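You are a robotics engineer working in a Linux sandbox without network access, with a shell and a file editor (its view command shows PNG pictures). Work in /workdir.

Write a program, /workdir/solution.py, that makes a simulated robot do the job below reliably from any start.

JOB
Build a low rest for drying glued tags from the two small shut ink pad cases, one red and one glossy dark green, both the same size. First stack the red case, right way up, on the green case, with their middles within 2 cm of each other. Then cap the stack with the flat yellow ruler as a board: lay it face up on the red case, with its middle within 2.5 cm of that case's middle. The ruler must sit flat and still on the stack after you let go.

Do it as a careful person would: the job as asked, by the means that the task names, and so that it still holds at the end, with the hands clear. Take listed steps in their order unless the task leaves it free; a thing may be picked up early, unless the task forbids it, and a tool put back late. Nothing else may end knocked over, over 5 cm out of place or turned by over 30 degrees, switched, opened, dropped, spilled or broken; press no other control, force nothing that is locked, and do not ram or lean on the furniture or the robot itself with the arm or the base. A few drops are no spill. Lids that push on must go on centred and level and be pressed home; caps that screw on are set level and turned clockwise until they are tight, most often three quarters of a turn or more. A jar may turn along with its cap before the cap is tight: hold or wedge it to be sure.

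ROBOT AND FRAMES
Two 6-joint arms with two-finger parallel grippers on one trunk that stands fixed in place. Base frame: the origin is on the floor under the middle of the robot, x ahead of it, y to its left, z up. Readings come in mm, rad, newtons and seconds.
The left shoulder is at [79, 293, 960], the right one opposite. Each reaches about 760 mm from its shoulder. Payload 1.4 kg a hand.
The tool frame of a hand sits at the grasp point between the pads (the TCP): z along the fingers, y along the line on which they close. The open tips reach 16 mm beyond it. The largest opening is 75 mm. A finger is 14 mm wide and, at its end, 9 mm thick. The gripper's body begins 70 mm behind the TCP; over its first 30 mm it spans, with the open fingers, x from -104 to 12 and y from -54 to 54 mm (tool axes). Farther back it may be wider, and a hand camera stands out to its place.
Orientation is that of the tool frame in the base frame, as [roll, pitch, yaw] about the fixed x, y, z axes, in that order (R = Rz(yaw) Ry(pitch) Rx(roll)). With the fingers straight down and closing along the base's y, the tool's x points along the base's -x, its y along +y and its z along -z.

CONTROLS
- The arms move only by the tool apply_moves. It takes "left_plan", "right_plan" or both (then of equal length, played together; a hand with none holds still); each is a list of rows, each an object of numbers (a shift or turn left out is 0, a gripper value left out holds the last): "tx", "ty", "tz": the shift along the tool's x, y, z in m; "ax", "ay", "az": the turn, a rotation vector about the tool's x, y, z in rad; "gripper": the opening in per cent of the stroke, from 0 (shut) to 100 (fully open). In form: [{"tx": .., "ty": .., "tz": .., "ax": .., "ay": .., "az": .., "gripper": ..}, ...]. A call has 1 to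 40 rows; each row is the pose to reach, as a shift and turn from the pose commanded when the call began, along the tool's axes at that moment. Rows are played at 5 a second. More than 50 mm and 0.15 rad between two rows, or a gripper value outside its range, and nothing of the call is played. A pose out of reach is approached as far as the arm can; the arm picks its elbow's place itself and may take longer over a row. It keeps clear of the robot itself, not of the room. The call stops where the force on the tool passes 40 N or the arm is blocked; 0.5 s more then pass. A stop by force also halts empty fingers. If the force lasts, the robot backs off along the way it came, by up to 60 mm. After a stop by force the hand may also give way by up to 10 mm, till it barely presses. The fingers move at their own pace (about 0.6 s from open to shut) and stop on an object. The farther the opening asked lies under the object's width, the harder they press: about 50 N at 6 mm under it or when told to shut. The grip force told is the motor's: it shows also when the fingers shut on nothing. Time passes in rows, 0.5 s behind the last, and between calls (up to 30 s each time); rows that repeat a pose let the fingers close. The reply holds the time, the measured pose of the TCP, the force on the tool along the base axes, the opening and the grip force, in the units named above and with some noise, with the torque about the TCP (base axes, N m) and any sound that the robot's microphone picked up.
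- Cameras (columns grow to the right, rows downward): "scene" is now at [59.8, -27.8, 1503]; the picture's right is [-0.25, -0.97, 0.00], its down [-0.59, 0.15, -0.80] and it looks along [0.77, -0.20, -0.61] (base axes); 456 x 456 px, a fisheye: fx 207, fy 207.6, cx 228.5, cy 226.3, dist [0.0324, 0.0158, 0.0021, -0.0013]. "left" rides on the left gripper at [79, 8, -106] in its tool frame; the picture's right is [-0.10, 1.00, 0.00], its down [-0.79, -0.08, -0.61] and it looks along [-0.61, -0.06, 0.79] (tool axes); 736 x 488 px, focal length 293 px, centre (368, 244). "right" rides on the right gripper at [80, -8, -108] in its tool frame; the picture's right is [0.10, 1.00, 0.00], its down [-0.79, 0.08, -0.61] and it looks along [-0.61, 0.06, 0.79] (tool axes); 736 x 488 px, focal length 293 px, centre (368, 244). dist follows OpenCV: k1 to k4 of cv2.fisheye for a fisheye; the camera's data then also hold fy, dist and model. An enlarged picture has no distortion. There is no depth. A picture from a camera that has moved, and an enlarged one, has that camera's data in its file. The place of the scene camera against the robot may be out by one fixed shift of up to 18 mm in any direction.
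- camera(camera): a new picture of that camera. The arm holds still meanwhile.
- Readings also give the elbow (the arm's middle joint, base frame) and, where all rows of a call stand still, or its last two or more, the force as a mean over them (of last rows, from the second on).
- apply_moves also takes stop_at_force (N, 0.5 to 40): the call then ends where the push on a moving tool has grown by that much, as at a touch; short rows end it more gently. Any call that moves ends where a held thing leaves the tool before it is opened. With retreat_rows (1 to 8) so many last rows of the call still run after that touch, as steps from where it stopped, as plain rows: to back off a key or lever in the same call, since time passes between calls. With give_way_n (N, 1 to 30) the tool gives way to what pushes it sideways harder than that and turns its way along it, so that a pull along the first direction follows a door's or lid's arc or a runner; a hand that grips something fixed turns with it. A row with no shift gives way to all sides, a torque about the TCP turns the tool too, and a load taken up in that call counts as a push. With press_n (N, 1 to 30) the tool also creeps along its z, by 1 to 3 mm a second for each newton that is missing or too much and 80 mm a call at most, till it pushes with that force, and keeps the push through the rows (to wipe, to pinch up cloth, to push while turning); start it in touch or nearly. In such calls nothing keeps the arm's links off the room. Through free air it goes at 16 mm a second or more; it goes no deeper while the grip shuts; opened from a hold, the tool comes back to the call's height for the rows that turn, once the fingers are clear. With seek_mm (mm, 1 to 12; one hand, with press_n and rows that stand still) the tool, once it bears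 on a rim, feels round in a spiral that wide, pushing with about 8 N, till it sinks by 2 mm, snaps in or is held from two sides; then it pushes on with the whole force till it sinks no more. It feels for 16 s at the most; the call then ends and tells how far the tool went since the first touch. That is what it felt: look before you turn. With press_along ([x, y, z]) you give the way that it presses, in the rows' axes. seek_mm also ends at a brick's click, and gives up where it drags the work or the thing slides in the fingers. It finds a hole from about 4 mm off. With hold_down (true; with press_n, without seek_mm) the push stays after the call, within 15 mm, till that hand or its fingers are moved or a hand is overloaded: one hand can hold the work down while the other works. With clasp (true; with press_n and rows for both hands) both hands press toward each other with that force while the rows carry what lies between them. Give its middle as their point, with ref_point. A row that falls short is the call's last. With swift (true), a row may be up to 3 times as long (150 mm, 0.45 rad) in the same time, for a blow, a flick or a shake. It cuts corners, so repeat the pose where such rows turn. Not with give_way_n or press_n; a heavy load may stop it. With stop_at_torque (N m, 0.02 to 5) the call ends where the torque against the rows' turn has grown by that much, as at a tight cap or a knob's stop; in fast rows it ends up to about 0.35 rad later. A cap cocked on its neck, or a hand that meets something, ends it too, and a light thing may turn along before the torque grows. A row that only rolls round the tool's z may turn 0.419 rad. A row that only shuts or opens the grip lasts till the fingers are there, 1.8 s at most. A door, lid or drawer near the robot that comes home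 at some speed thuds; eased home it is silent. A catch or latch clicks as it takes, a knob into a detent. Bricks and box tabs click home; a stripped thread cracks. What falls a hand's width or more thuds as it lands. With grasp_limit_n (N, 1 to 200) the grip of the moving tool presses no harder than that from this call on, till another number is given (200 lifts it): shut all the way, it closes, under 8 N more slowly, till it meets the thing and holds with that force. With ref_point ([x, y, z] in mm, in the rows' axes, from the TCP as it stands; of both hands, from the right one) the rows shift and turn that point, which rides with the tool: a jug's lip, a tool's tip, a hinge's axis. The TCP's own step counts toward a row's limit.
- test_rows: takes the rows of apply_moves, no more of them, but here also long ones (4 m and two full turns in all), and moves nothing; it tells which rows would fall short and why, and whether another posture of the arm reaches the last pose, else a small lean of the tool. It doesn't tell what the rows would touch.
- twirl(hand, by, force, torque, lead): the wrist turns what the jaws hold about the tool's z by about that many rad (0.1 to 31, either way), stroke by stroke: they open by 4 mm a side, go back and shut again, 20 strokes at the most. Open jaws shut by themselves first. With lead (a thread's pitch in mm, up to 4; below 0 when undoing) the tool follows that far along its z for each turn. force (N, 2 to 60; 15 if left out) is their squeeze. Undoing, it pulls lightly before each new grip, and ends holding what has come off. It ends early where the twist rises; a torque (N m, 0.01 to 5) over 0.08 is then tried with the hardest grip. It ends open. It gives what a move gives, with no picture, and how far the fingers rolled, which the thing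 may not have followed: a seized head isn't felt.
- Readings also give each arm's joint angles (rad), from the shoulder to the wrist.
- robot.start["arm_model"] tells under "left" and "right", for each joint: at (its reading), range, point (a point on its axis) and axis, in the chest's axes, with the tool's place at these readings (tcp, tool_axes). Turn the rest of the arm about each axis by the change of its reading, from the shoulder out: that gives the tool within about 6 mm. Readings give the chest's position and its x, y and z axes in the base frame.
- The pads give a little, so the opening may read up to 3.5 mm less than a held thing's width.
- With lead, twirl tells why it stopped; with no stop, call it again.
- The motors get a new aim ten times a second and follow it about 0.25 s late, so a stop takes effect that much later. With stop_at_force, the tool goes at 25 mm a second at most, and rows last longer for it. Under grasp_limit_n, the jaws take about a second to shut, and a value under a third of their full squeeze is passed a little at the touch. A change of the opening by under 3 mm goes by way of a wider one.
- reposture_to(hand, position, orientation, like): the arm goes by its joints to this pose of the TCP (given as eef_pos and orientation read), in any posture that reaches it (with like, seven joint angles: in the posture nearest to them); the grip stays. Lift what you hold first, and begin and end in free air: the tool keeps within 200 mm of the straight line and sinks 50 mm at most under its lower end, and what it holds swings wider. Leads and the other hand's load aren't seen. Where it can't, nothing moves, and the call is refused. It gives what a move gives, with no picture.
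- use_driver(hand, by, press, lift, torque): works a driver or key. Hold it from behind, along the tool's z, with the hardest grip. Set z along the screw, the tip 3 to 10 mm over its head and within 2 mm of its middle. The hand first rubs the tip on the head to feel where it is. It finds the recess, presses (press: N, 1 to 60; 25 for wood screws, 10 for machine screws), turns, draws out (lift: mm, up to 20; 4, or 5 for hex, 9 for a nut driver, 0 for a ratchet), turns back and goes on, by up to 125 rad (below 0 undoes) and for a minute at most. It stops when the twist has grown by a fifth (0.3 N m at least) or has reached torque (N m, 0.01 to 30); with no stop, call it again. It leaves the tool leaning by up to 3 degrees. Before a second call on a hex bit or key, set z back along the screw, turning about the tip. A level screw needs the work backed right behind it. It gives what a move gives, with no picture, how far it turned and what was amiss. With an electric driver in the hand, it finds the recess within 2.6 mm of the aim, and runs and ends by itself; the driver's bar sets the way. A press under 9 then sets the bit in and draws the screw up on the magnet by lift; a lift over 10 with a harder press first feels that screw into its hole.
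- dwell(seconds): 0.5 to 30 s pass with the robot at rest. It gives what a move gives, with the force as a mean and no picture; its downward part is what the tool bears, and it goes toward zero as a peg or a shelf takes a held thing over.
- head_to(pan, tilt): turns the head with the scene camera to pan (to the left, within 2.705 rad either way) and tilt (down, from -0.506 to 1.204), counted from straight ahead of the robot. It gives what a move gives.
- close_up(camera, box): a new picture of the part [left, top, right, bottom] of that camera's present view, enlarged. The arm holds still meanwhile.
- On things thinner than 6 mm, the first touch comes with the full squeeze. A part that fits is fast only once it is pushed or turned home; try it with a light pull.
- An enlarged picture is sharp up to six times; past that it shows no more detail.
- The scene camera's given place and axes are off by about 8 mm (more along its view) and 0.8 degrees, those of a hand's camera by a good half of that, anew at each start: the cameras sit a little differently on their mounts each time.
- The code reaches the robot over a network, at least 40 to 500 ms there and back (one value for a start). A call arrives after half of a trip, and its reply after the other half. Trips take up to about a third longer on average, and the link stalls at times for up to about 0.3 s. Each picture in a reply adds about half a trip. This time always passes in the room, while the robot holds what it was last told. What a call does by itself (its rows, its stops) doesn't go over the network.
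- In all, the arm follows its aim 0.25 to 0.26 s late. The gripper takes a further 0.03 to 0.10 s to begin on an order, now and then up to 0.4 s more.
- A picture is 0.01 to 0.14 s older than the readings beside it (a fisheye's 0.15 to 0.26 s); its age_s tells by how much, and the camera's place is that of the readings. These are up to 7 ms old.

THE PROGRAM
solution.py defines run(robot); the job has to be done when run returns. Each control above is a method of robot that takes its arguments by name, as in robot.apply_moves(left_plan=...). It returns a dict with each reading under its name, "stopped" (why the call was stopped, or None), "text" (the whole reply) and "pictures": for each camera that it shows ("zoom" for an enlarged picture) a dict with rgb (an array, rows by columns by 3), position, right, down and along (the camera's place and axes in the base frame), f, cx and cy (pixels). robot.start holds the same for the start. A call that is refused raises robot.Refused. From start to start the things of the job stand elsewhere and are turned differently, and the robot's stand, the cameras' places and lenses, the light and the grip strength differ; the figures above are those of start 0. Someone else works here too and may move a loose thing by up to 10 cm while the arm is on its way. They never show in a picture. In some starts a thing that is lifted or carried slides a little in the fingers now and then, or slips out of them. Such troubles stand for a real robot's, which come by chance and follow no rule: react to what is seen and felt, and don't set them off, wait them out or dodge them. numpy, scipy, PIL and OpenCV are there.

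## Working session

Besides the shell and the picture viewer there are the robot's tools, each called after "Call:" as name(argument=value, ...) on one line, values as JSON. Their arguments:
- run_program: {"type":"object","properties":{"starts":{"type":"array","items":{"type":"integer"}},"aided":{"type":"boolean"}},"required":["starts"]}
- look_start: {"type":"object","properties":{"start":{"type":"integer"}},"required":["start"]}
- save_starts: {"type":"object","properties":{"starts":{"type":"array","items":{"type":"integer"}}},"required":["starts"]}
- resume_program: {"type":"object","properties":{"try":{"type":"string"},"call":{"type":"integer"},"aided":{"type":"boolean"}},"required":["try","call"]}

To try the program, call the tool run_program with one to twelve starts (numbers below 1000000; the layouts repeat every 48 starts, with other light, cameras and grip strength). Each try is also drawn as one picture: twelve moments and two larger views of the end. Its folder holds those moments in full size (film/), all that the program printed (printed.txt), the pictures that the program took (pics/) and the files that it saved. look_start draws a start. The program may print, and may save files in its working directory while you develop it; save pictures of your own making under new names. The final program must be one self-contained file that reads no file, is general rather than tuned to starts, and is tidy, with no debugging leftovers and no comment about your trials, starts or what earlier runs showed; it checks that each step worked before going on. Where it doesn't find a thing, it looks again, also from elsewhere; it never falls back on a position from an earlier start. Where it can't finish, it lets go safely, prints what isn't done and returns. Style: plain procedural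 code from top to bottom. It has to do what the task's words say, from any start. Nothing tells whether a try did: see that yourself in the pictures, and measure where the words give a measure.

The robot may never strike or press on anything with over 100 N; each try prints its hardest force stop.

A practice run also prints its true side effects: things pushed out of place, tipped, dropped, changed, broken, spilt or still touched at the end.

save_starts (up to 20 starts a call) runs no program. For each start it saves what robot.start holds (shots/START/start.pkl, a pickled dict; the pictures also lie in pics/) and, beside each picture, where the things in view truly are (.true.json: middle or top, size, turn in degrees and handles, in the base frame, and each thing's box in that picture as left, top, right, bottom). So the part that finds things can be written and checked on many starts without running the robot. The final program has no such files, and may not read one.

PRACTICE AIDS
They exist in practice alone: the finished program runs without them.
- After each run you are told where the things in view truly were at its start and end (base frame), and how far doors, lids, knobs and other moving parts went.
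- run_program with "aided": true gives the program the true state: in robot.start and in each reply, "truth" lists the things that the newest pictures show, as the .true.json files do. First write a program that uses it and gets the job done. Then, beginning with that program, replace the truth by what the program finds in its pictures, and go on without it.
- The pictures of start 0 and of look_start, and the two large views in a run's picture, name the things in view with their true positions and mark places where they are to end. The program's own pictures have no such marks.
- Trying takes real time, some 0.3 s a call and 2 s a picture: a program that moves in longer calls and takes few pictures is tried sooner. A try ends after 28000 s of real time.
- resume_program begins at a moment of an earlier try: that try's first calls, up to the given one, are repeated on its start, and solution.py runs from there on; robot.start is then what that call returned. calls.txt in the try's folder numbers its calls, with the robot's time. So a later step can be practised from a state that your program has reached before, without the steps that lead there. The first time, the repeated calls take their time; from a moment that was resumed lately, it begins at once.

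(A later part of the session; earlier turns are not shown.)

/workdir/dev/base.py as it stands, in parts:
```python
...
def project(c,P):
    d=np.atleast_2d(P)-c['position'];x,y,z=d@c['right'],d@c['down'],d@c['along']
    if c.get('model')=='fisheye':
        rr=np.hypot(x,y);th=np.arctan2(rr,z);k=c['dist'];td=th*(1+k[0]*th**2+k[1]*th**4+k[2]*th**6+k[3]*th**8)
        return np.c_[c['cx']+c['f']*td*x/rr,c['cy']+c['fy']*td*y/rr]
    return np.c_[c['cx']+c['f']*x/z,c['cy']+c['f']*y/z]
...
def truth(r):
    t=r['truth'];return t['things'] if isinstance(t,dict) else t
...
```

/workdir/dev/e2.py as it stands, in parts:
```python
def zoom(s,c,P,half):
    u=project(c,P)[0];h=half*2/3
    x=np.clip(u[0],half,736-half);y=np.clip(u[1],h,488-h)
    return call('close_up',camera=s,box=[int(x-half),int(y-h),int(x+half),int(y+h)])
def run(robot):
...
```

Call:
run_program(starts=[0,12], aided=true)

```text
start 0: the program ran to its end; ended at 111 s after 93 calls; force stops 0; side effects: none; picture: runs/005_start0/film.png
truly, at the start (base frame, mm): ink pad middle [483.0, 45.0, 768.0], turned -40.0 degrees; ink pad middle [704.0, -59.0, 768.0], turned 44.0 degrees; ruler middle [530.0, 107.0, 761.0], turned 136.0 degrees; red ink pad lid middle [482.0, 43.0, 778.0], turned to -0.0 degrees (shut 0.0, open 150.0); card scrap middle [445.0, 325.0, 760.0], turned -31.0 degrees; black card strip middle [564.0, 246.0, 760.0]; gift tag middle [336.0, 435.0, 760.0], turned 53.0 degrees; patterned paper strip middle [637.0, 210.0, 761.0]; gift tag middle [276.0, 488.0, 760.0], turned 40.0 degrees; corner rounder lever middle [552.0, 474.0, 809.0], turned to -0.0 degrees (shut 0.0, open 16.0); journal card middle [421.0, 506.0, 760.0], turned -49.0 degrees; corner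 rounder middle [541.0, 463.0, 783.0], turned -45.0 degrees; white chenille tie middle [663.0, 348.0, 763.0]; white chenille tie middle [690.0, 358.0, 777.0]; green ink pad lid middle [706.0, -61.0, 778.0], turned to -0.0 degrees (shut 0.0, open 150.0); finished flipbook cover middle [703.0, 358.0, 772.0], turned to -0.0 degrees (shut 0.0, open 160.0)
truly, at the end (base frame, mm): ink pad middle [483.0, 45.0, 768.0], turned -40.0 degrees; ink pad middle [704.0, -59.0, 768.0], turned 44.0 degrees; ruler middle [530.0, 107.0, 761.0], turned 136.0 degrees; red ink pad lid middle [482.0, 43.0, 778.0], turned to -0.0 degrees (shut 0.0, open 150.0); black card strip middle [564.0, 246.0, 760.0]; patterned paper strip middle [637.0, 210.0, 761.0]; card scrap middle [445.0, 325.0, 760.0], turned -31.0 degrees; green ink pad lid middle [706.0, -61.0, 778.0], turned to -0.0 degrees (shut 0.0, open 150.0); finished flipbook cover middle [703.0, 358.0, 772.0], turned to -0.0 degrees (shut 0.0, open 160.0); finished flipbook middle [713.0, 352.0, 768.0], turned -45.0 degrees; punch pliers handle middle [864.0, 59.0, 771.0], turned to -0.0 degrees (shut 0.0, open 19.0); journal card middle [421.0, 506.0, 760.0], turned -49.0 degrees; closure flap middle [892.0, 175.0, 765.0], turned to 163.0 degrees (shut 0.0, open 178.0); patterned flipbook middle [909.0, 224.0, 762.0], turned -45.0 degrees; black flipbook cover middle [912.0, 232.0, 763.0], turned to -0.0 degrees (shut 0.0, open 178.0); gift tag middle [276.0, 488.0, 760.0], turned 40.0 degrees
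truly, parts that move: red ink pad lid turns from 0 (shut) to 150 (open) degrees: -0 at the start, -0 to -0 on the way, -0 at the end; corner rounder lever turns from 0 (shut) to 16 (open) degrees: -0 at the start, -0 to -0 on the way, -0 at the end; green ink pad lid turns from 0 (shut) to 150 (open) degrees: -0 at the start, -0 to -0 on the way, -0 at the end; finished flipbook cover turns from 0 (shut) to 160 (open) degrees: -0 at the start, -0 to -0 on the way, -0 at the end; punch pliers handle turns from 0 (shut) to 19 (open) degrees: -0 at the start, -0 to -0 on the way, -0 at the end; corner rounder punch slides from 0 (shut) to 7 (open) mm: -0 at the start, -0 to -0 on the way, -0 at the end; white flipbook page turns from 0 (shut) to 125 (open) degrees: -0 at the start, -0 to -0 on the way, -0 at the end; finished flipbook flap turns from -8 (shut) to 150 (open) degrees: -0 at the start, -0 to -0 on the way, -0 at the end
-0.1 -0.4  0.2] F [-3.3, -4.1, 0.8] w 75.0 None [] t 30.6
right cmd [638. -76. 864.] err [-0.3 -0.   5.5] [ 0.2 -0.4  0.2] F [-6.9, -1.8, 0.2] w 75.0 None [] t 34.3
right cmd [ 562. -110.  928.] err [ 1.   2.1 -2.2] [ 0.3 -0.1  0.3] F [4.9, 2.8, 1.3] w 75.0 None [] t 37.2
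right cmd [418.  56. 910.] err [-0.1  1.3  4.1] [-0.4 -0.4  0. ] F [-2.9, -3.7, 0.4] w 75.0 None [] t 40.9
right cmd [ 605. -124.  882.] err [-2.6 -1.   4.2] [ 0.3 -0.2  0.3] F [-5.3, -0.8, -0.1] w 75.0 None [] t 44.7
right cmd [420. -16. 884.] err [ 1.7  0.9 -2.8] [-0.4  0.2 -0.1] F [2.5, 2.3, -0.6] w 75.0 None [] t 48.4
right cmd [ 340. -120.  931.] err [2.9 2.3 0.9] [ 0.6 -0.5  0. ] F [3.0, 1.6, 0.3] w 75.0 None [] t 51.5
right cmd [477.  33. 861.] err [0.4 0.7 6.7] [-0.  -0.7  0.6] F [-1.7, -1.0, -0.1] w 75.0 None [] t 55.2
right cmd [475. -59. 913.] err [ 0.1 -1.  -4.6] [0.  1.1 0.5] F [5.0, 1.3, 0.9] w 75.0 None [] t 58.5
right cmd [ 280. -480. 1000.] err [-0.4  2.6 -0.7] [-0.1 -0.3 -0.4] F [-2.3, 1.6, -2.0] w 75.0 None [] t 64.0
left cmd [484.  54. 947.] err [-0.3  0.3  2.7] [ 0.5 -0.2  0.4] F [-7.6, 2.5, -2.6] w 74.7 None [] t 67.9
left cmd [531. 108. 844.] err [-1.2 -2.7  0.4] [ 0.3  0.2 -0.2] F [-0.5, 0.2, -0.4] w 74.7 None [] t 72.2
left cmd [393.  55. 950.] err [-0.1 -0.5 -3.8] [-0.   0.5 -0.3] F [4.5, -2.8, 0.5] w 74.7 None [] t 75.7
left cmd [520.  -8. 941.] err [-4.2  0.1  2.6] [ 0.3  0.2 -0.2] F [-5.3, 3.1, -1.6] w 74.7 None [] t 79.0
left cmd [408.  87. 877.] err [-0.  -1.2 -2.6] [-0.2  0.7 -0.1] F [3.1, -2.7, 0.0] w 74.7 None [] t 82.2
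left cmd [476. 139. 929.] err [-2.3 -0.8  2.8] [-0.3 -0.7 -0.1] F [-3.6, 1.2, -0.5] w 74.7 None [] t 85.4
left cmd [454.  63. 887.] err [ 0.1 -0.7  6.7] [ 0.4 -0.5  0.1] F [0.7, -0.2, 1.2] w 74.7 None [] t 88.3
left cmd [599.  34. 886.] err [-4.   0.8  2.9] [-0.2  0.5 -0.3] F [-6.1, 2.1, -0.2] w 74.7 None [] t 91.7
left cmd [581.  84. 919.] err [ 1.2  0.7 -4.1] [-0.3  0.2 -0.3] F [3.4, -0.1, -0.9] w 74.7 None [] t 94.4
left cmd [624.  51. 887.] err [1.7 4.3 5.9] [-0.9 -0.4 -0.5] F [-7.6, 2.9, -0.2] w 74.7 None [] t 97.1
left cmd [450. 102. 906.] err [ 2.9 -1.6 -1.4] [ 0.1 -0.3 -0.5] F [4.0, -2.2, 0.1] w 74.7 None [] t 100.6
left cmd [473. 216. 919.] err [-0.1  1.  -5. ] [ 0.1  0.7 -0.3] F [1.6, -1.8, -0.6] w 74.7 None [] t 103.6
left cmd [581. 176. 948.] err [-0.4  0.2  3.5] [-0.7  0.   0.7] F [-7.6, -0.1, -1.9] w 74.7 None [] t 106.8
left cmd [514. 143. 923.] err [ 0.4 -0.2  4.3] [-0.3 -0.6  0.5] F [-1.8, 1.1, 1.0] w 74.7 None [] t 110.3

start 12: the program ran to its end; ended at 89 s after 93 calls; force stops 0; side effects: none; picture: runs/005_start12/film.png
truly, at the start (base frame, mm): ink pad middle [496.0, -15.0, 768.0], turned -109.0 degrees; ink pad middle [659.0, -119.0, 768.0], turned 56.0 degrees; ruler middle [480.0, 90.0, 761.0], turned 37.0 degrees; red ink pad lid middle [494.0, -14.0, 778.0], turned to -0.0 degrees (shut 0.0, open 150.0); black card strip middle [564.0, 317.0, 760.0]; card scrap middle [445.0, 396.0, 760.0], turned -31.0 degrees; green ink pad lid middle [661.0, -120.0, 778.0], turned to -0.0 degrees (shut 0.0, open 150.0); patterned paper strip middle [637.0, 280.0, 761.0]; white chenille tie middle [663.0, 418.0, 763.0]
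truly, at the end (base frame, mm): ink pad middle [496.0, -15.0, 768.0], turned -109.0 degrees; ink pad middle [659.0, -119.0, 768.0], turned 56.0 degrees; ruler middle [480.0, 90.0, 761.0], turned 37.0 degrees; red ink pad lid middle [494.0, -14.0, 778.0], turned to -0.0 degrees (shut 0.0, open 150.0); card scrap middle [445.0, 396.0, 760.0], turned -31.0 degrees; finished flipbook cover middle [703.0, 429.0, 772.0], turned to -0.0 degrees (shut 0.0, open 160.0); finished flipbook middle [713.0, 423.0, 768.0], turned -45.0 degrees; green ink pad lid middle [661.0, -120.0, 778.0], turned to -0.0 degrees (shut 0.0, open 150.0); punch pliers handle middle [864.0, 129.0, 771.0], turned to -0.0 degrees (shut 0.0, open 19.0); punch pliers middle [903.0, 118.0, 771.0], turned -24.0 degrees
truly, parts that move: red ink pad lid turns from 0 (shut) to 150 (open) degrees: -0 at the start, -0 to -0 on the way, -0 at the end; green ink pad lid turns from 0 (shut) to 150 (open) degrees: -0 at the start, -0 to -0 on the way, -0 at the end; corner rounder lever turns from 0 (shut) to 16 (open) degrees: -0 at the start, -0 to -0 on the way, -0 at the end; corner rounder punch slides from 0 (shut) to 7 (open) mm: -0 at the start, -0 to -0 on the way, -0 at the end; punch pliers handle turns from 0 (shut) to 19 (open) degrees: -0 at the start, -0 to -0 on the way, -0 at the end; closure flap turns from 0 (shut) to 178 (open) degrees: 163 at the start, 163 to 163 on the way, 163 at the end; finished flipbook cover turns from 0 (shut) to 160 (open) degrees: -0 at the start, -0 to -0 on the way, -0 at the end; black flipbook cover turns from 0 (shut) to 178 (open) degrees: -0 at the start, -0 to -0 on the way, -0 at the end
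0.1] [ 0.   0.7 -0.4] F [2.5, 2.8, -1.2] w 74.7 None [] t 25.2
right cmd [ 517. -170.  928.] err [-0.6  0.2  4. ] [ 0.5 -0.9  0.3] F [-3.5, -0.5, -1.4] w 74.7 None [] t 28.1
right cmd [368.  39. 910.] err [-0.4  0.1 -0.4] [-0.6 -0.4 -0.2] F [-2.7, -3.4, -1.2] w 74.7 None [] t 31.3
right cmd [412.  53. 898.] err [ 1.1 -0.9  3.2] [ 0.1 -0.5  0.1] F [-4.8, -4.1, -0.3] w 74.7 None [] t 33.4
right cmd [492. -19. 853.] err [ 0.1 -2.7  7.1] [ 0.3 -0.4  0.2] F [0.8, 0.4, 0.6] w 74.7 None [] t 35.9
right cmd [ 611. -177.  875.] err [ 0.6 -0.3  5.7] [0.5 0.1 0. ] F [-6.7, 0.0, -0.2] w 74.7 None [] t 38.7
right cmd [459. -61. 894.] err [-0.2  1.  -3.8] [-0.3 -0.2 -0.2] F [5.5, 1.6, 0.1] w 74.7 None [] t 41.6
right cmd [431.   8. 946.] err [-2.  -0.6  2.4] [ 0.1 -0.4 -0.3] F [-5.5, -3.2, -2.0] w 74.7 None [] t 43.8
right cmd [439. -62. 913.] err [-1.  -1.8 -4.9] [0.  0.7 0.5] F [4.5, 2.5, -0.1] w 74.7 None [] t 46.2
right cmd [ 280. -480. 1000.] err [-1.6  1.8 -0.6] [-0.4 -0.4 -0.2] F [-3.7, 2.5, -2.2] w 74.7 None [] t 51.1
left cmd [399.   0. 932.] err [ 0.3 -0.7  2.8] [ 0.4  0.6 -0.1] F [-3.8, 6.4, -1.8] w 75.1 None [] t 54.9
left cmd [411.  31. 904.] err [ 2.1 -0.5 -5.4] [-0.8 -0.2  0.2] F [3.2, -5.7, -0.3] w 75.1 None [] t 56.9
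left cmd [475. -68. 941.] err [-1.4  2.7  2.6] [-0.5 -0.1 -0.2] F [-4.1, 3.7, -1.8] w 75.1 None [] t 60.4
left cmd [467.  41. 956.] err [ 0.6 -0.1 -5.4] [-0.4  0.8 -0.4] F [4.3, -3.6, 0.5] w 75.1 None [] t 62.8
left cmd [480.   0. 846.] err [1.7 0.1 4.9] [ 0.1 -0.5 -0.2] F [-4.6, 3.9, 0.4] w 75.1 None [] t 65.2
left cmd [589. -40. 871.] err [ 1.  -1.8  7.2] [-0.3 -0.6  0.1] F [-8.5, 3.7, -1.7] w 75.1 None [] t 67.7
left cmd [456.  30. 872.] err [ 0.7  1.9 -6. ] [ 0.1  0.8 -0.4] F [5.6, -2.0, -0.7] w 75.1 None [] t 70.4
left cmd [494.  70. 955.] err [ 0.7 -1.4 -7.2] [ 0.   0.9 -0.2] F [2.3, -2.6, -0.7] w 75.1 None [] t 72.6
left cmd [440.  58. 939.] err [0.7 0.6 0.2] [ 0.1 -0.6 -0. ] F [-3.3, 2.0, -1.0] w 75.1 None [] t 75.1
left cmd [423. 199. 919.] err [ 1.6  1.9 -3.3] [-0.   0.6 -0.2] F [2.7, -1.4, -0.7] w 75.1 None [] t 77.8
left cmd [475. 100. 902.] err [0.8 1.4 0.9] [ 0.2 -0.2  0.3] F [-8.3, 5.1, -2.1] w 75.1 None [] t 80.5
left cmd [581.  99. 957.] err [ 0.8 -1.4  1.4] [-0.6  0.4  0.1] F [0.3, -0.2, -0.1] w 75.1 None [] t 83.3
left cmd [493.  -3. 848.] err [ 3.6 -1.2  7.9] [-0.2 -1.2  0.3] F [-1.5, 0.9, 1.9] w 75.1 None [] t 86.0
left cmd [506. 170. 931.] err [-0.6  1.2  2.3] [-0.5  0.6  0.2] F [-4.6, 0.6, -1.8] w 75.1 None [] t 88.8
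```

```bash
cd /workdir/dev; cat > ov.py <<'E'
from base import *
import sys
def rect(c,yaw,L,W,z):
    a=np.radians(yaw);u=np.array([np.cos(a),np.sin(a)]);v=np.array([-u[1],u[0]])
    return np.array([[*(np.array(c[:2])+i*L/2*u+j*W/2*v),z] for i,j in((1,1),(-1,1),(-1,-1),(1,-1))])
def draw(img,c,P,col=(0,255,255)):
    d=(P-c['position'])@c['along']
    if d.min()<10: return
    cv2.polylines(img,[(project(c,P)*16).astype(np.int32)],True,col,1,cv2.LINE_AA,4)
def montage(ims,name,cols=3,size=(490,325)):
    ims=[cv2.resize(i,size,interpolation=cv2.INTER_AREA) for i in ims]
    while len(ims)%cols: ims.append(ims[0]*0)
    W=np.vstack([np.hstack(ims[i:i+cols]) for i in range(0,len(ims),cols)])
    cv2.imwrite('/workdir/pics/'+name,W[...,::-1])
if __name__=='__main__':
    L=pickle.load(open('../runs/005_start0/log.pkl','rb'))
    T=[t for t in truth(L[0][1]) if t['name'] in('ink pad','ruler')]
    ims=[]
    for n,r in L:
        if n.startswith('camera') and 'scene' not in r['pictures']:
            c=list(r['pictures'].values())[0];im=c['rgb'].copy()
            for t in T: draw(im,c,rect(t['centre'],t['yaw'],*t['size'][:2],782 if t['name']=='ink pad' else 763))
            ims.append(im)
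    montage(ims[0:28:3][:9],'a.png')
E
python3 ov.py
```

```text
(no output)
```

View /workdir/pics/a.png

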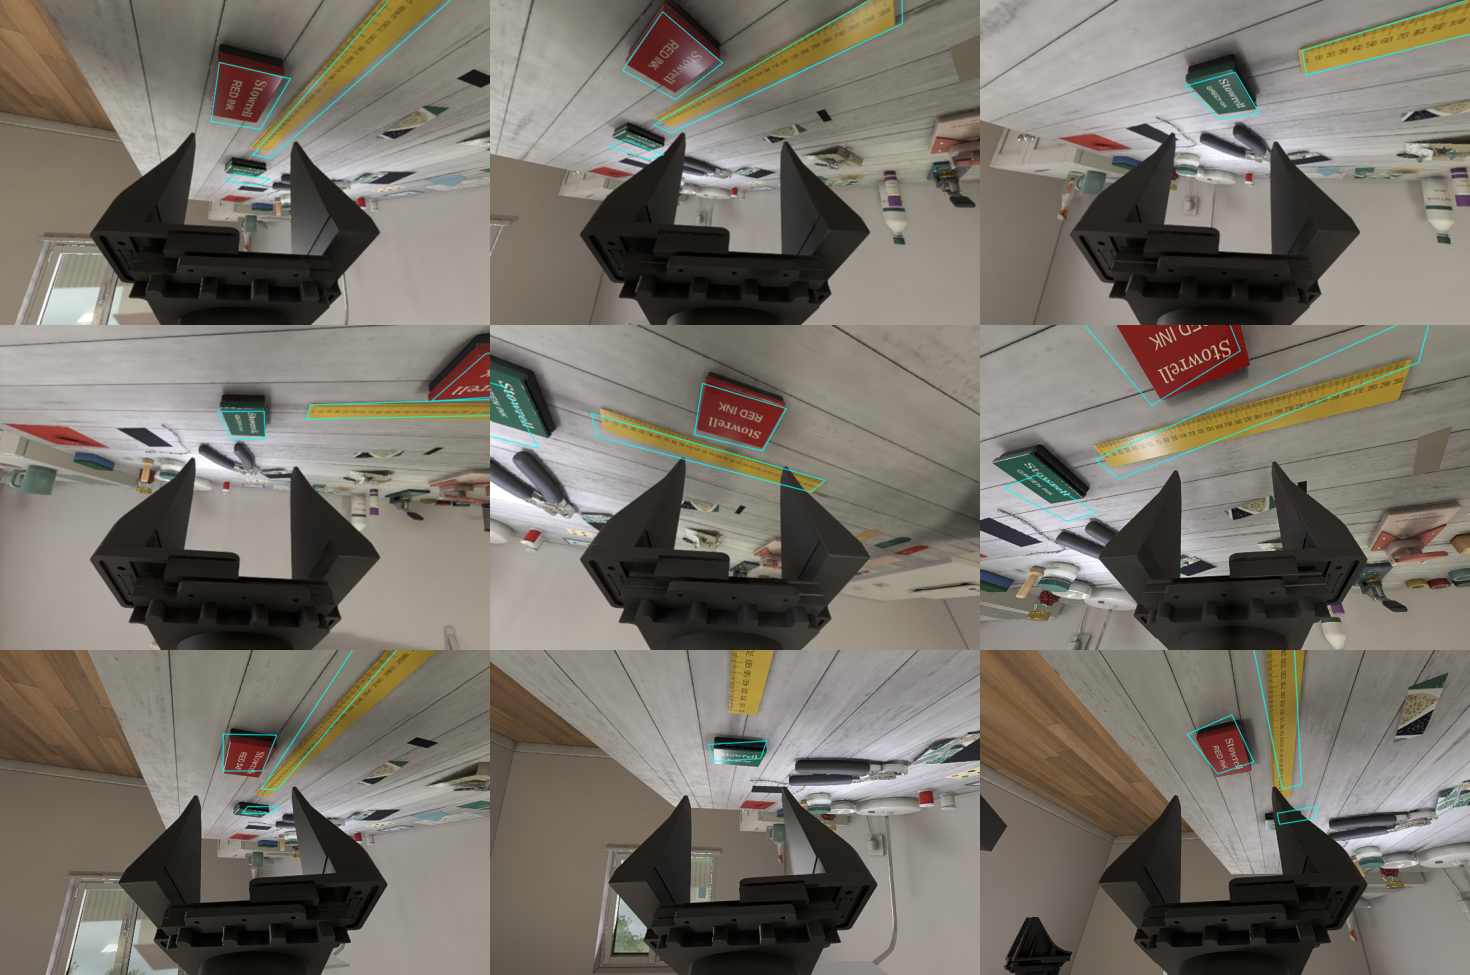

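```bash
cd /workdir/dev; cat > t.py <<'E'
from ov import *
ims=[]
for st in (0,12):
    L=pickle.load(open(f'../runs/005_start{st}/log.pkl','rb'))
    T=[t for t in truth(L[0][1]) if t['name'] in('ink pad',)]
    for k,(n,r) in enumerate(L):
        if n.startswith('close_up') and r['pictures']['zoom']['rgb'].shape[1]>500:
            c=r['pictures']['zoom']
            for t in T:
                u=project(c,t['centre'])[0];d=c['position']-t['centre']
                if 200<u[0]<536 and 130<u[1]<360 and np.linalg.norm(d)<190:
                    a=(np.degrees(np.arctan2(d[1],d[0]))-t['yaw'])%360
                    im=(255*(c['rgb']/255.)**0.6).astype(np.uint8)[30:430,130:610].copy()
                    cv2.putText(im,f'{st} {k} a{a:.0f} d{np.linalg.norm(d):.0f}',(5,20),0,0.6,(0,0,255),2)
                    ims.append((a,im))
ims.sort(key=lambda t:t[0]);print([round(a) for a,_ in ims])
ims=[i for _,i in ims]
idx=np.linspace(0,len(ims)-1,9).round().astype(int)
montage([ims[i] for i in idx],'a.png',3,(480,400))
E
python3 t.py
```

```text
[]Traceback (most recent call last):
  File "/workdir/dev/t.py", line 19, in <module>
    montage([ims[i] for i in idx],'a.png',3,(480,400))
             ~~~^^^
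IndexError: list index out of range
```

View /workdir/pics/a.png

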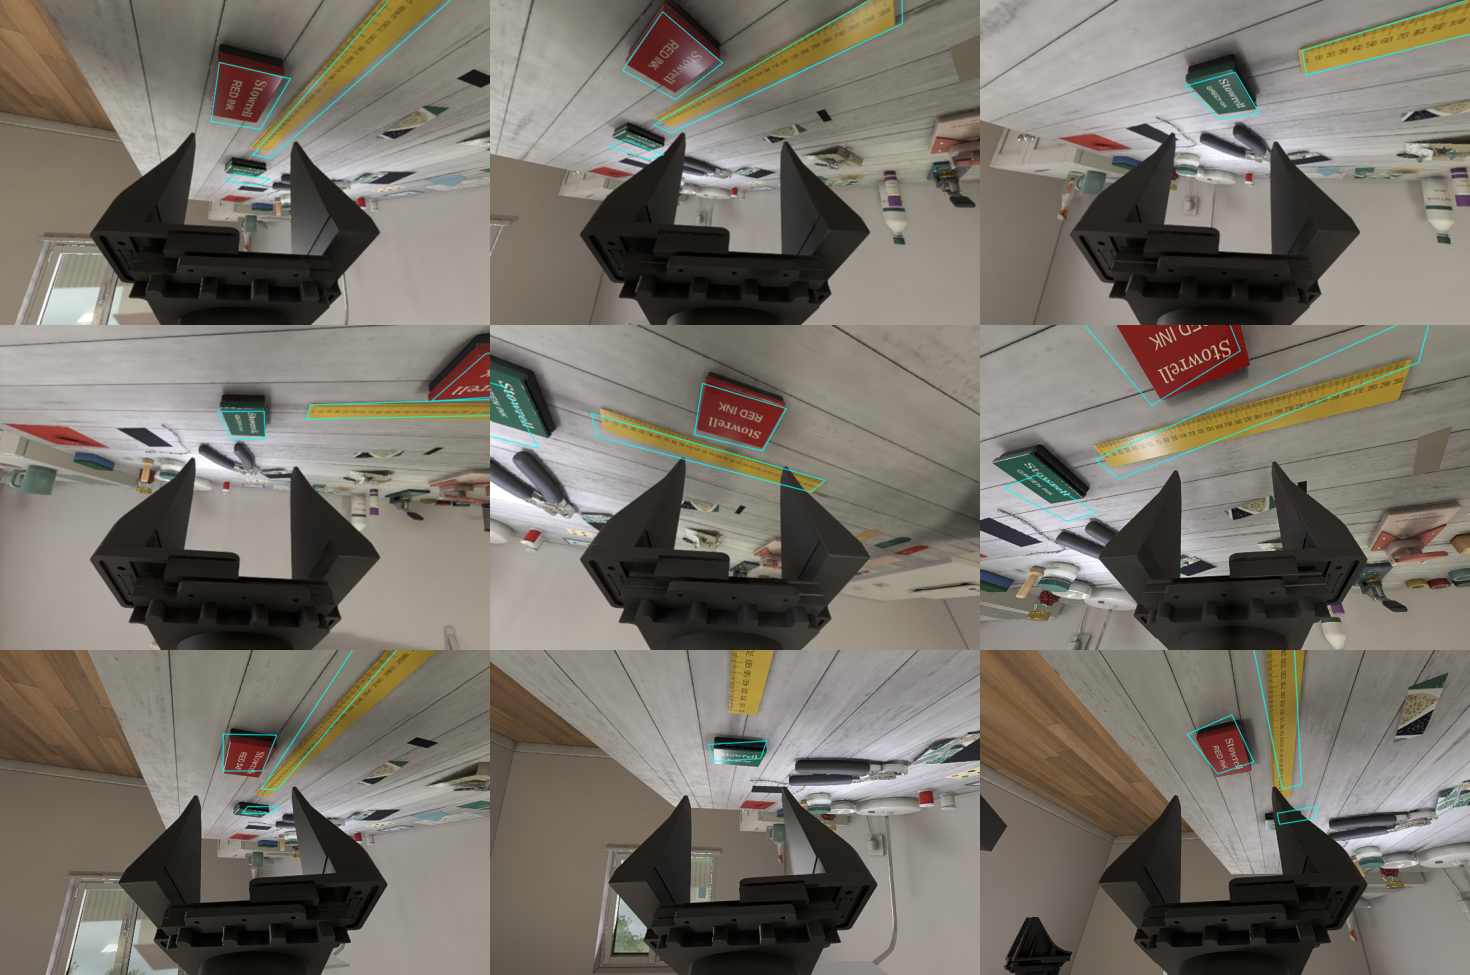

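```bash
cd /workdir/dev; python3 - <<'E'
from ov import *
L=pickle.load(open(f'../runs/005_start0/log.pkl','rb'))
print([(n,list(r['pictures']),[p['rgb'].shape for p in r['pictures'].values()]) for n,r in L[9:14]])
E
sed -i 's/np.linalg.norm(d)<190/np.linalg.norm(d)<260/; s/200<u\[0\]<536 and 130<u\[1\]<360/250<u[0]<486 and 150<u[1]<340/' t.py; python3 t.py
```

```text
[('apply_moves:', [], []), ('camera:', ['right'], [(488, 736, 3)]), ('close_up:', ['zoom'], [(488, 736, 3)]), ('apply_moves:', [], []), ('camera:', ['right'], [(488, 736, 3)])]
[127, 138, 152, 177, 184, 189, 191, 209, 225, 238, 244, 260, 261, 285, 295, 337, 343]
```

View /workdir/pics/a.png

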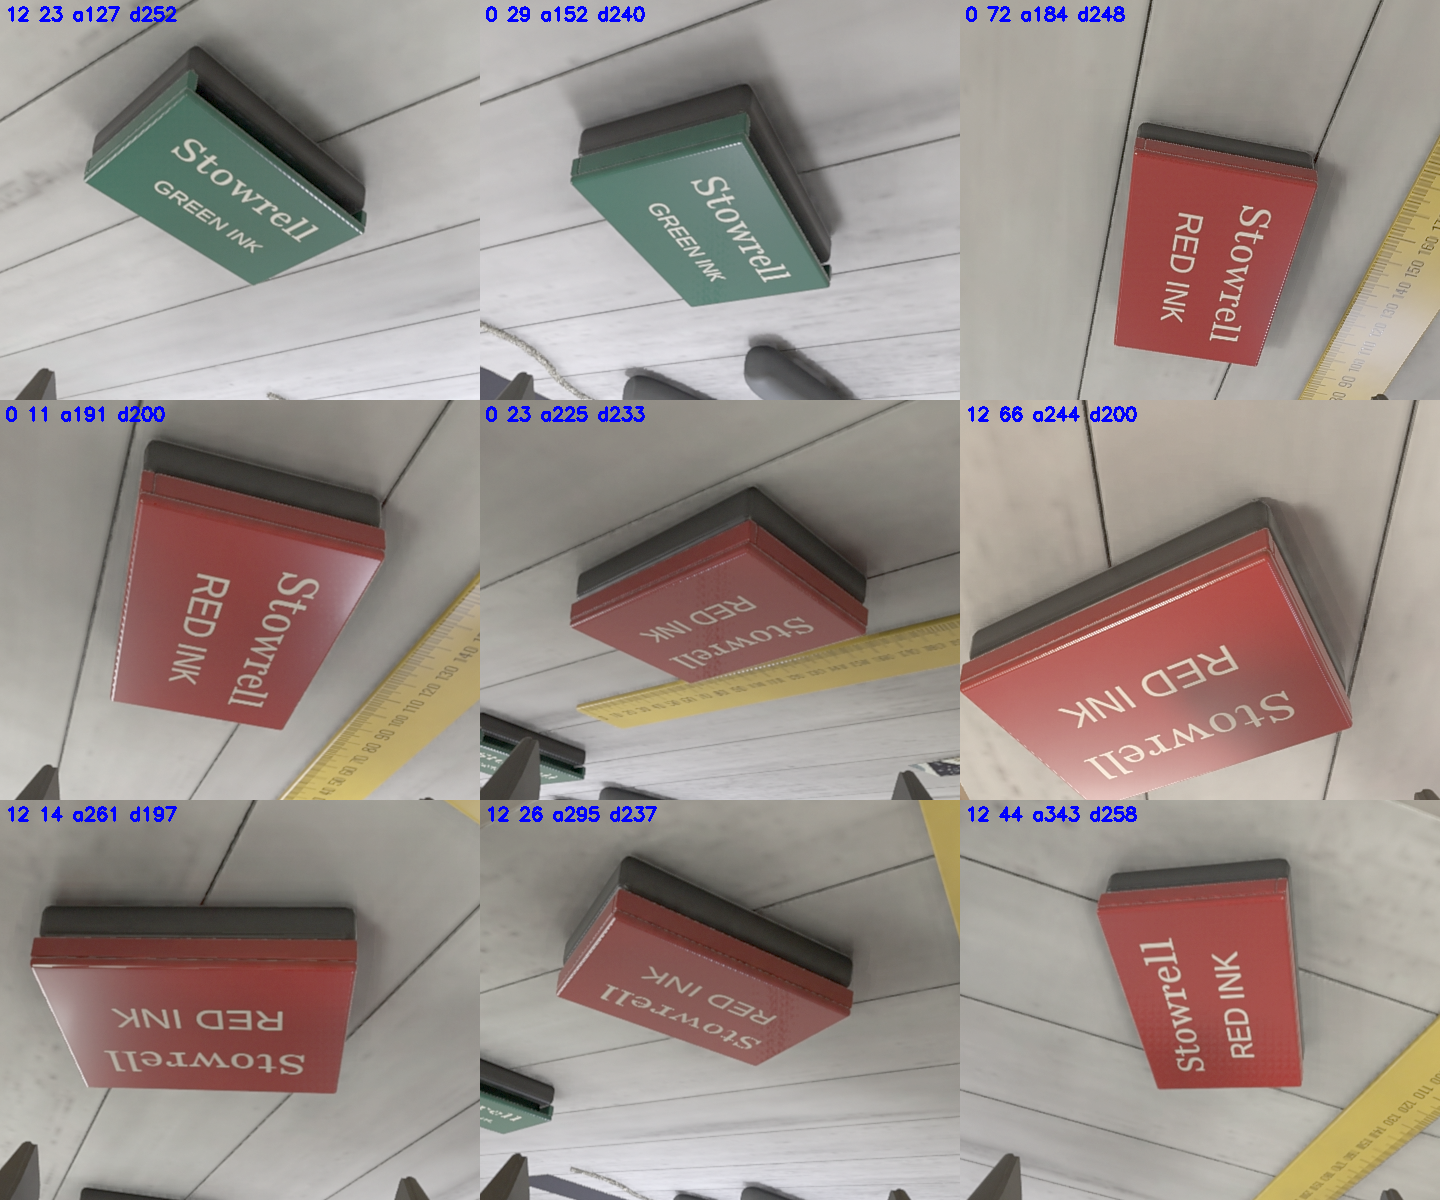

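```bash
cd /workdir/dev; cat > ef.py <<'E'
from ov import *
from scipy.optimize import least_squares
D=dict(L=78.5,W=57.,H=23.,SK=13.,BL=76.,BW=54.,BZ=0.5,RL=312.,RW=34.,RH=3.)
def feats(rgb):
    g=np.log(cv2.GaussianBlur(rgb.astype(np.float32),(0,0),0.9)+10)
    R,G,B=cv2.split(g)
    return dict(lum=(R+G+B)/3,red=R-G,green=2.0*(G-R),ruler=(R+G)/2-B)
def edges(name,o,eye,D=D):
    x,y,z,a=o;u=np.array([np.cos(a),np.sin(a),0]);v=np.array([-u[1],u[0],0]);c=np.array([x,y,z]);up=np.array([0,0,1.])
    out=[]
    case=name!='ruler'
    L,W,H=(D['L'],D['W'],D['H']) if case else (D['RL'],D['RW'],D['RH'])
    for k,(n,t,dn,dt) in enumerate(((u,v,L,W),(v,-u,W,L),(-u,-v,L,W),(-v,u,W,L))):
        def add(d,h,kind,inside,tag):
            m=c+n*d/2+up*h;out.append((m-t*(dt/2-3),m+t*(dt/2-3),m+inside,kind,(name,k,tag)))
        facing=(eye-c)@n>dn/2
        if not facing: add(dn,H,name,-n,'top')
        elif not case: add(dn,0,name,up,'foot')
        else:
            if k!=1: add(dn,D['SK'],name,up,'skirt')
            db=D['BL'] if k%2==0 else D['BW']
            if ((eye-c)@n-dn/2)/(eye-c)[2]>0.25: add(db,D['BZ'],'dark',up,'foot')
    return out
def measure(c,F,e,rad,N=24):
    P0,P1,Pi,kind,tag=e
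    t=np.linspace(0,1,N*3);P=P0+t[:,None]*(P1-P0)
    dep=(P-c['position'])@c['along'];u=project(c,P);h,w=F['lum'].shape
    k=np.nonzero((dep>20)&(u[:,0]>3)&(u[:,0]<w-4)&(u[:,1]>3)&(u[:,1]<h-4))[0]
    if len(k)<N//2: return None
    t=np.linspace(t[k[0]],t[k[-1]],N);P=P0+t[:,None]*(P1-P0);u=project(c,P)
    d=u[-1]-u[0];ln=np.linalg.norm(d)
    if ln<10: return None
    n=np.array([d[1],-d[0]])/ln
    if (project(c,P[N//2]+Pi-(P0+P1)/2)[0]-u[N//2])@n>0: n=-n
    o=np.arange(-rad-2,rad+3,1.0);G=(u[:,None]+o[None,:,None]*n).astype(np.float32)
    def der(f):
        p=cv2.remap(f,G[...,0],G[...,1],cv2.INTER_LINEAR,borderMode=cv2.BORDER_REPLICATE)
        return np.gradient(p,axis=1)
    dl=der(F['lum'])
    raw=np.maximum(dl,0)/0.15 if kind=='dark' else np.maximum(-der(F[kind]),0)/0.12+0.4*np.minimum(np.abs(dl)/0.1,1)*0
    Sg=raw/(1+raw)*2
    s=((u-u[0])@d)/ln**2
    m=int(min(rad*1.5,0.15*ln))+1
    a,b=np.meshgrid(np.arange(2,len(o)-2),np.arange(-m,m+1),indexing='ij')
    idx=np.rint(a[...,None]+b[...,None]*(s-0.5)).astype(int)
    sc=np.where((idx>=1)&(idx<len(o)-1),Sg[np.arange(N),np.clip(idx,0,len(o)-1)],0).mean(-1)*(1-0.3*(o[a]/(rad+1))**2)
    i=np.unravel_index(sc.argmax(),sc.shape)
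    if sc[i]<0.25: return None
    j=np.clip(idx[i],2,len(o)-3);win=np.clip(j[:,None]+np.arange(-3,4),0,len(o)-1);wv=raw[np.arange(N)[:,None],win]
    pk=wv.max(1);wv=np.maximum(wv-0.4*pk[:,None],0);off=(wv*o[win]).sum(1)/(wv.sum(1)+1e-9)
    g=pk>0.3
    if g.sum()<5: return None
    return dict(tag=tag,t=t[g],u=u[g]+off[g,None]*n,n=n,P=P[g],score=sc[i])
def moved(c,x,piv=None):
    R=Rot.from_rotvec(x[:3]).as_matrix();d=dict(c)
    if piv is None: piv=c['position']
    for k in('right','down','along'): d[k]=R@c[k]
    d['position']=piv+R@(c['position']-piv)+x[3:6];return d
def objs_of(L):
    T=truth(L[0][1]);O={}
    lids={t['name'].split()[0]:t for t in T if 'ink pad lid' in t['name']}
    for t in T:
        if t['name']=='ruler':O['ruler']=np.array([*t['centre'][:2],760,np.radians(t['yaw'])])
        if t['name']=='ink pad':
            n='red' if np.linalg.norm(np.subtract(t['centre'],lids['red']['centre']))<20 else 'green'
            O[n]=np.array([*t['centre'][:2],760,np.radians(t['yaw'])])
    return O
def coarse(c,F,O):
    maps={k:cv2.GaussianBlur(np.clip((F[k]-np.median(F[k]))/0.5,0,1)*(F['lum']>3.6),(0,0),2) for k in O}
    best=(-1e9,None)
    pts={}
    for k,o in O.items():
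        Lx,Wx,H=(78,56,23) if k!='ruler' else (312,34,3)
        g=np.array([(i,j) for i in np.linspace(-.45,.45,7 if k!='ruler' else 21) for j in np.linspace(-.4,.4,5)])*[Lx,Wx]
        ring=np.array([(i*(Lx/2+10),j*(Wx/2+10)) for i in np.linspace(-1,1,9) for j in np.linspace(-1,1,9) if max(abs(i),abs(j))==1])
        q=np.vstack([g,ring])@np.array([[np.cos(o[3]),np.sin(o[3])],[-np.sin(o[3]),np.cos(o[3])]])+o[:2]
        pts[k]=(np.c_[q,np.full(len(q),760+H)],np.r_[np.full(len(g),1/len(g)),np.full(len(ring),-0.7/len(ring))])
    def sc(x):
        cc=moved(c,x);s=0
        for k,(P,w) in pts.items():
            u=project(cc,P).astype(np.float32);ok_=(P-cc['position'])@cc['along']>20
            s+=(cv2.remap(maps[k],u[None,:,0],u[None,:,1],cv2.INTER_LINEAR)[0]*w*ok_).sum()
        return s-0.02*((x[:3]/0.07)**2).sum()-0.02*((x[3:]/12)**2).sum()
    rng=np.random.default_rng(0);mu=np.zeros(6);C=np.diag(np.array([.05]*3+[8]*3)**2)
    for it in range(10):
        X=rng.multivariate_normal(mu,C,120);s=np.array([sc(x) for x in X]);E=X[np.argsort(-s)[:20]];mu=E.mean(0);C=0.7*np.cov(E.T)+0.3*C
    return mu
def fit(cs,O,x0=None,D=D):
    Fs=[feats(c['rgb']) for c in cs]
    x=coarse(cs[0],Fs[0],O) if x0 is None else x0
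    for rad in (8,5,3,3):
        M=[]
        for c,F in zip(cs,Fs):
            cc=moved(c,x);r=int(rad*max(1,c['f']/400))
            for k,o in O.items():
                for e in edges(k,o,cc['position'],D):
                    m=measure(cc,F,e,r)
                    if m: M.append((c,m))
        def res(x):
            return np.concatenate([((project(moved(c,x),m['P'])-m['u'])@m['n'])/max(1,c['f']/500) for c,m in M]+[x[:3]/0.1,x[3:]/15])
        s=least_squares(res,x,loss='cauchy',f_scale=rad/3,x_scale=[.01]*3+[2]*3);x=s.x
    return x,M,np.median(np.abs(s.fun))
if __name__=='__main__':
  for run in sys.argv[1:]:
    L=pickle.load(open(f'../runs/{run}/log.pkl','rb'));O=objs_of(L);out=[];ims=[]
    for k,(n,r) in enumerate(L):
        if n.startswith('apply'): last=r
        if n.startswith('camera') and 'scene' not in r['pictures']:
            side=list(r['pictures'])[0];c=r['pictures'][side];z=L[k+1][1]['pictures']['zoom']
            x,M,e=fit([c,z],O);out.append((side,last,c,x,M,e))
            im=c['rgb'].copy();cc=moved(c,x)
            for kk,o in O.items():
                for ed in edges(kk,o,cc['position']): draw(im,cc,np.array(ed[:2]))
            ims.append(im[:330,120:616])
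    pickle.dump((O,out),open(f'fit_{run}.pkl','wb'))
    print(run,[round(o[5],2) for o in out])
    montage(ims[:28:3][:9],'a.png')
E
time python3 ef.py 005_start12 005_start0
```

```text
005_start12 [np.float64(0.51), np.float64(1.06), np.float64(0.33), np.float64(0.22), np.float64(0.33), np.float64(0.82), np.float64(0.85), np.float64(0.88), np.float64(0.83), np.float64(0.57), np.float64(0.81), np.float64(0.75), np.float64(0.45), np.float64(0.83), np.float64(0.8), np.float64(0.58), np.float64(0.39), np.float64(0.5), np.float64(0.67), np.float64(0.13), np.float64(0.42), np.float64(0.45), np.float64(0.48), np.float64(0.79), np.float64(0.69), np.float64(0.63), np.float64(0.51), np.float64(0.83)]
005_start0 [np.float64(1.1), np.float64(0.43), np.float64(0.54), np.float64(1.03), np.float64(1.31), np.float64(0.91), np.float64(0.49), np.float64(0.61), np.float64(0.79), np.float64(0.54), np.float64(0.91), np.float64(1.11), np.float64(0.74), np.float64(0.88), np.float64(0.71), np.float64(0.69), np.float64(0.49), np.float64(0.42), np.float64(0.98), np.float64(0.59), np.float64(0.7), np.float64(0.43), np.float64(0.22), np.float64(0.19), np.float64(0.52), np.float64(0.37), np.float64(0.34), np.float64(0.59)]
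real	0m42.244s
user	0m41.002s
sys	0m1.046s
```

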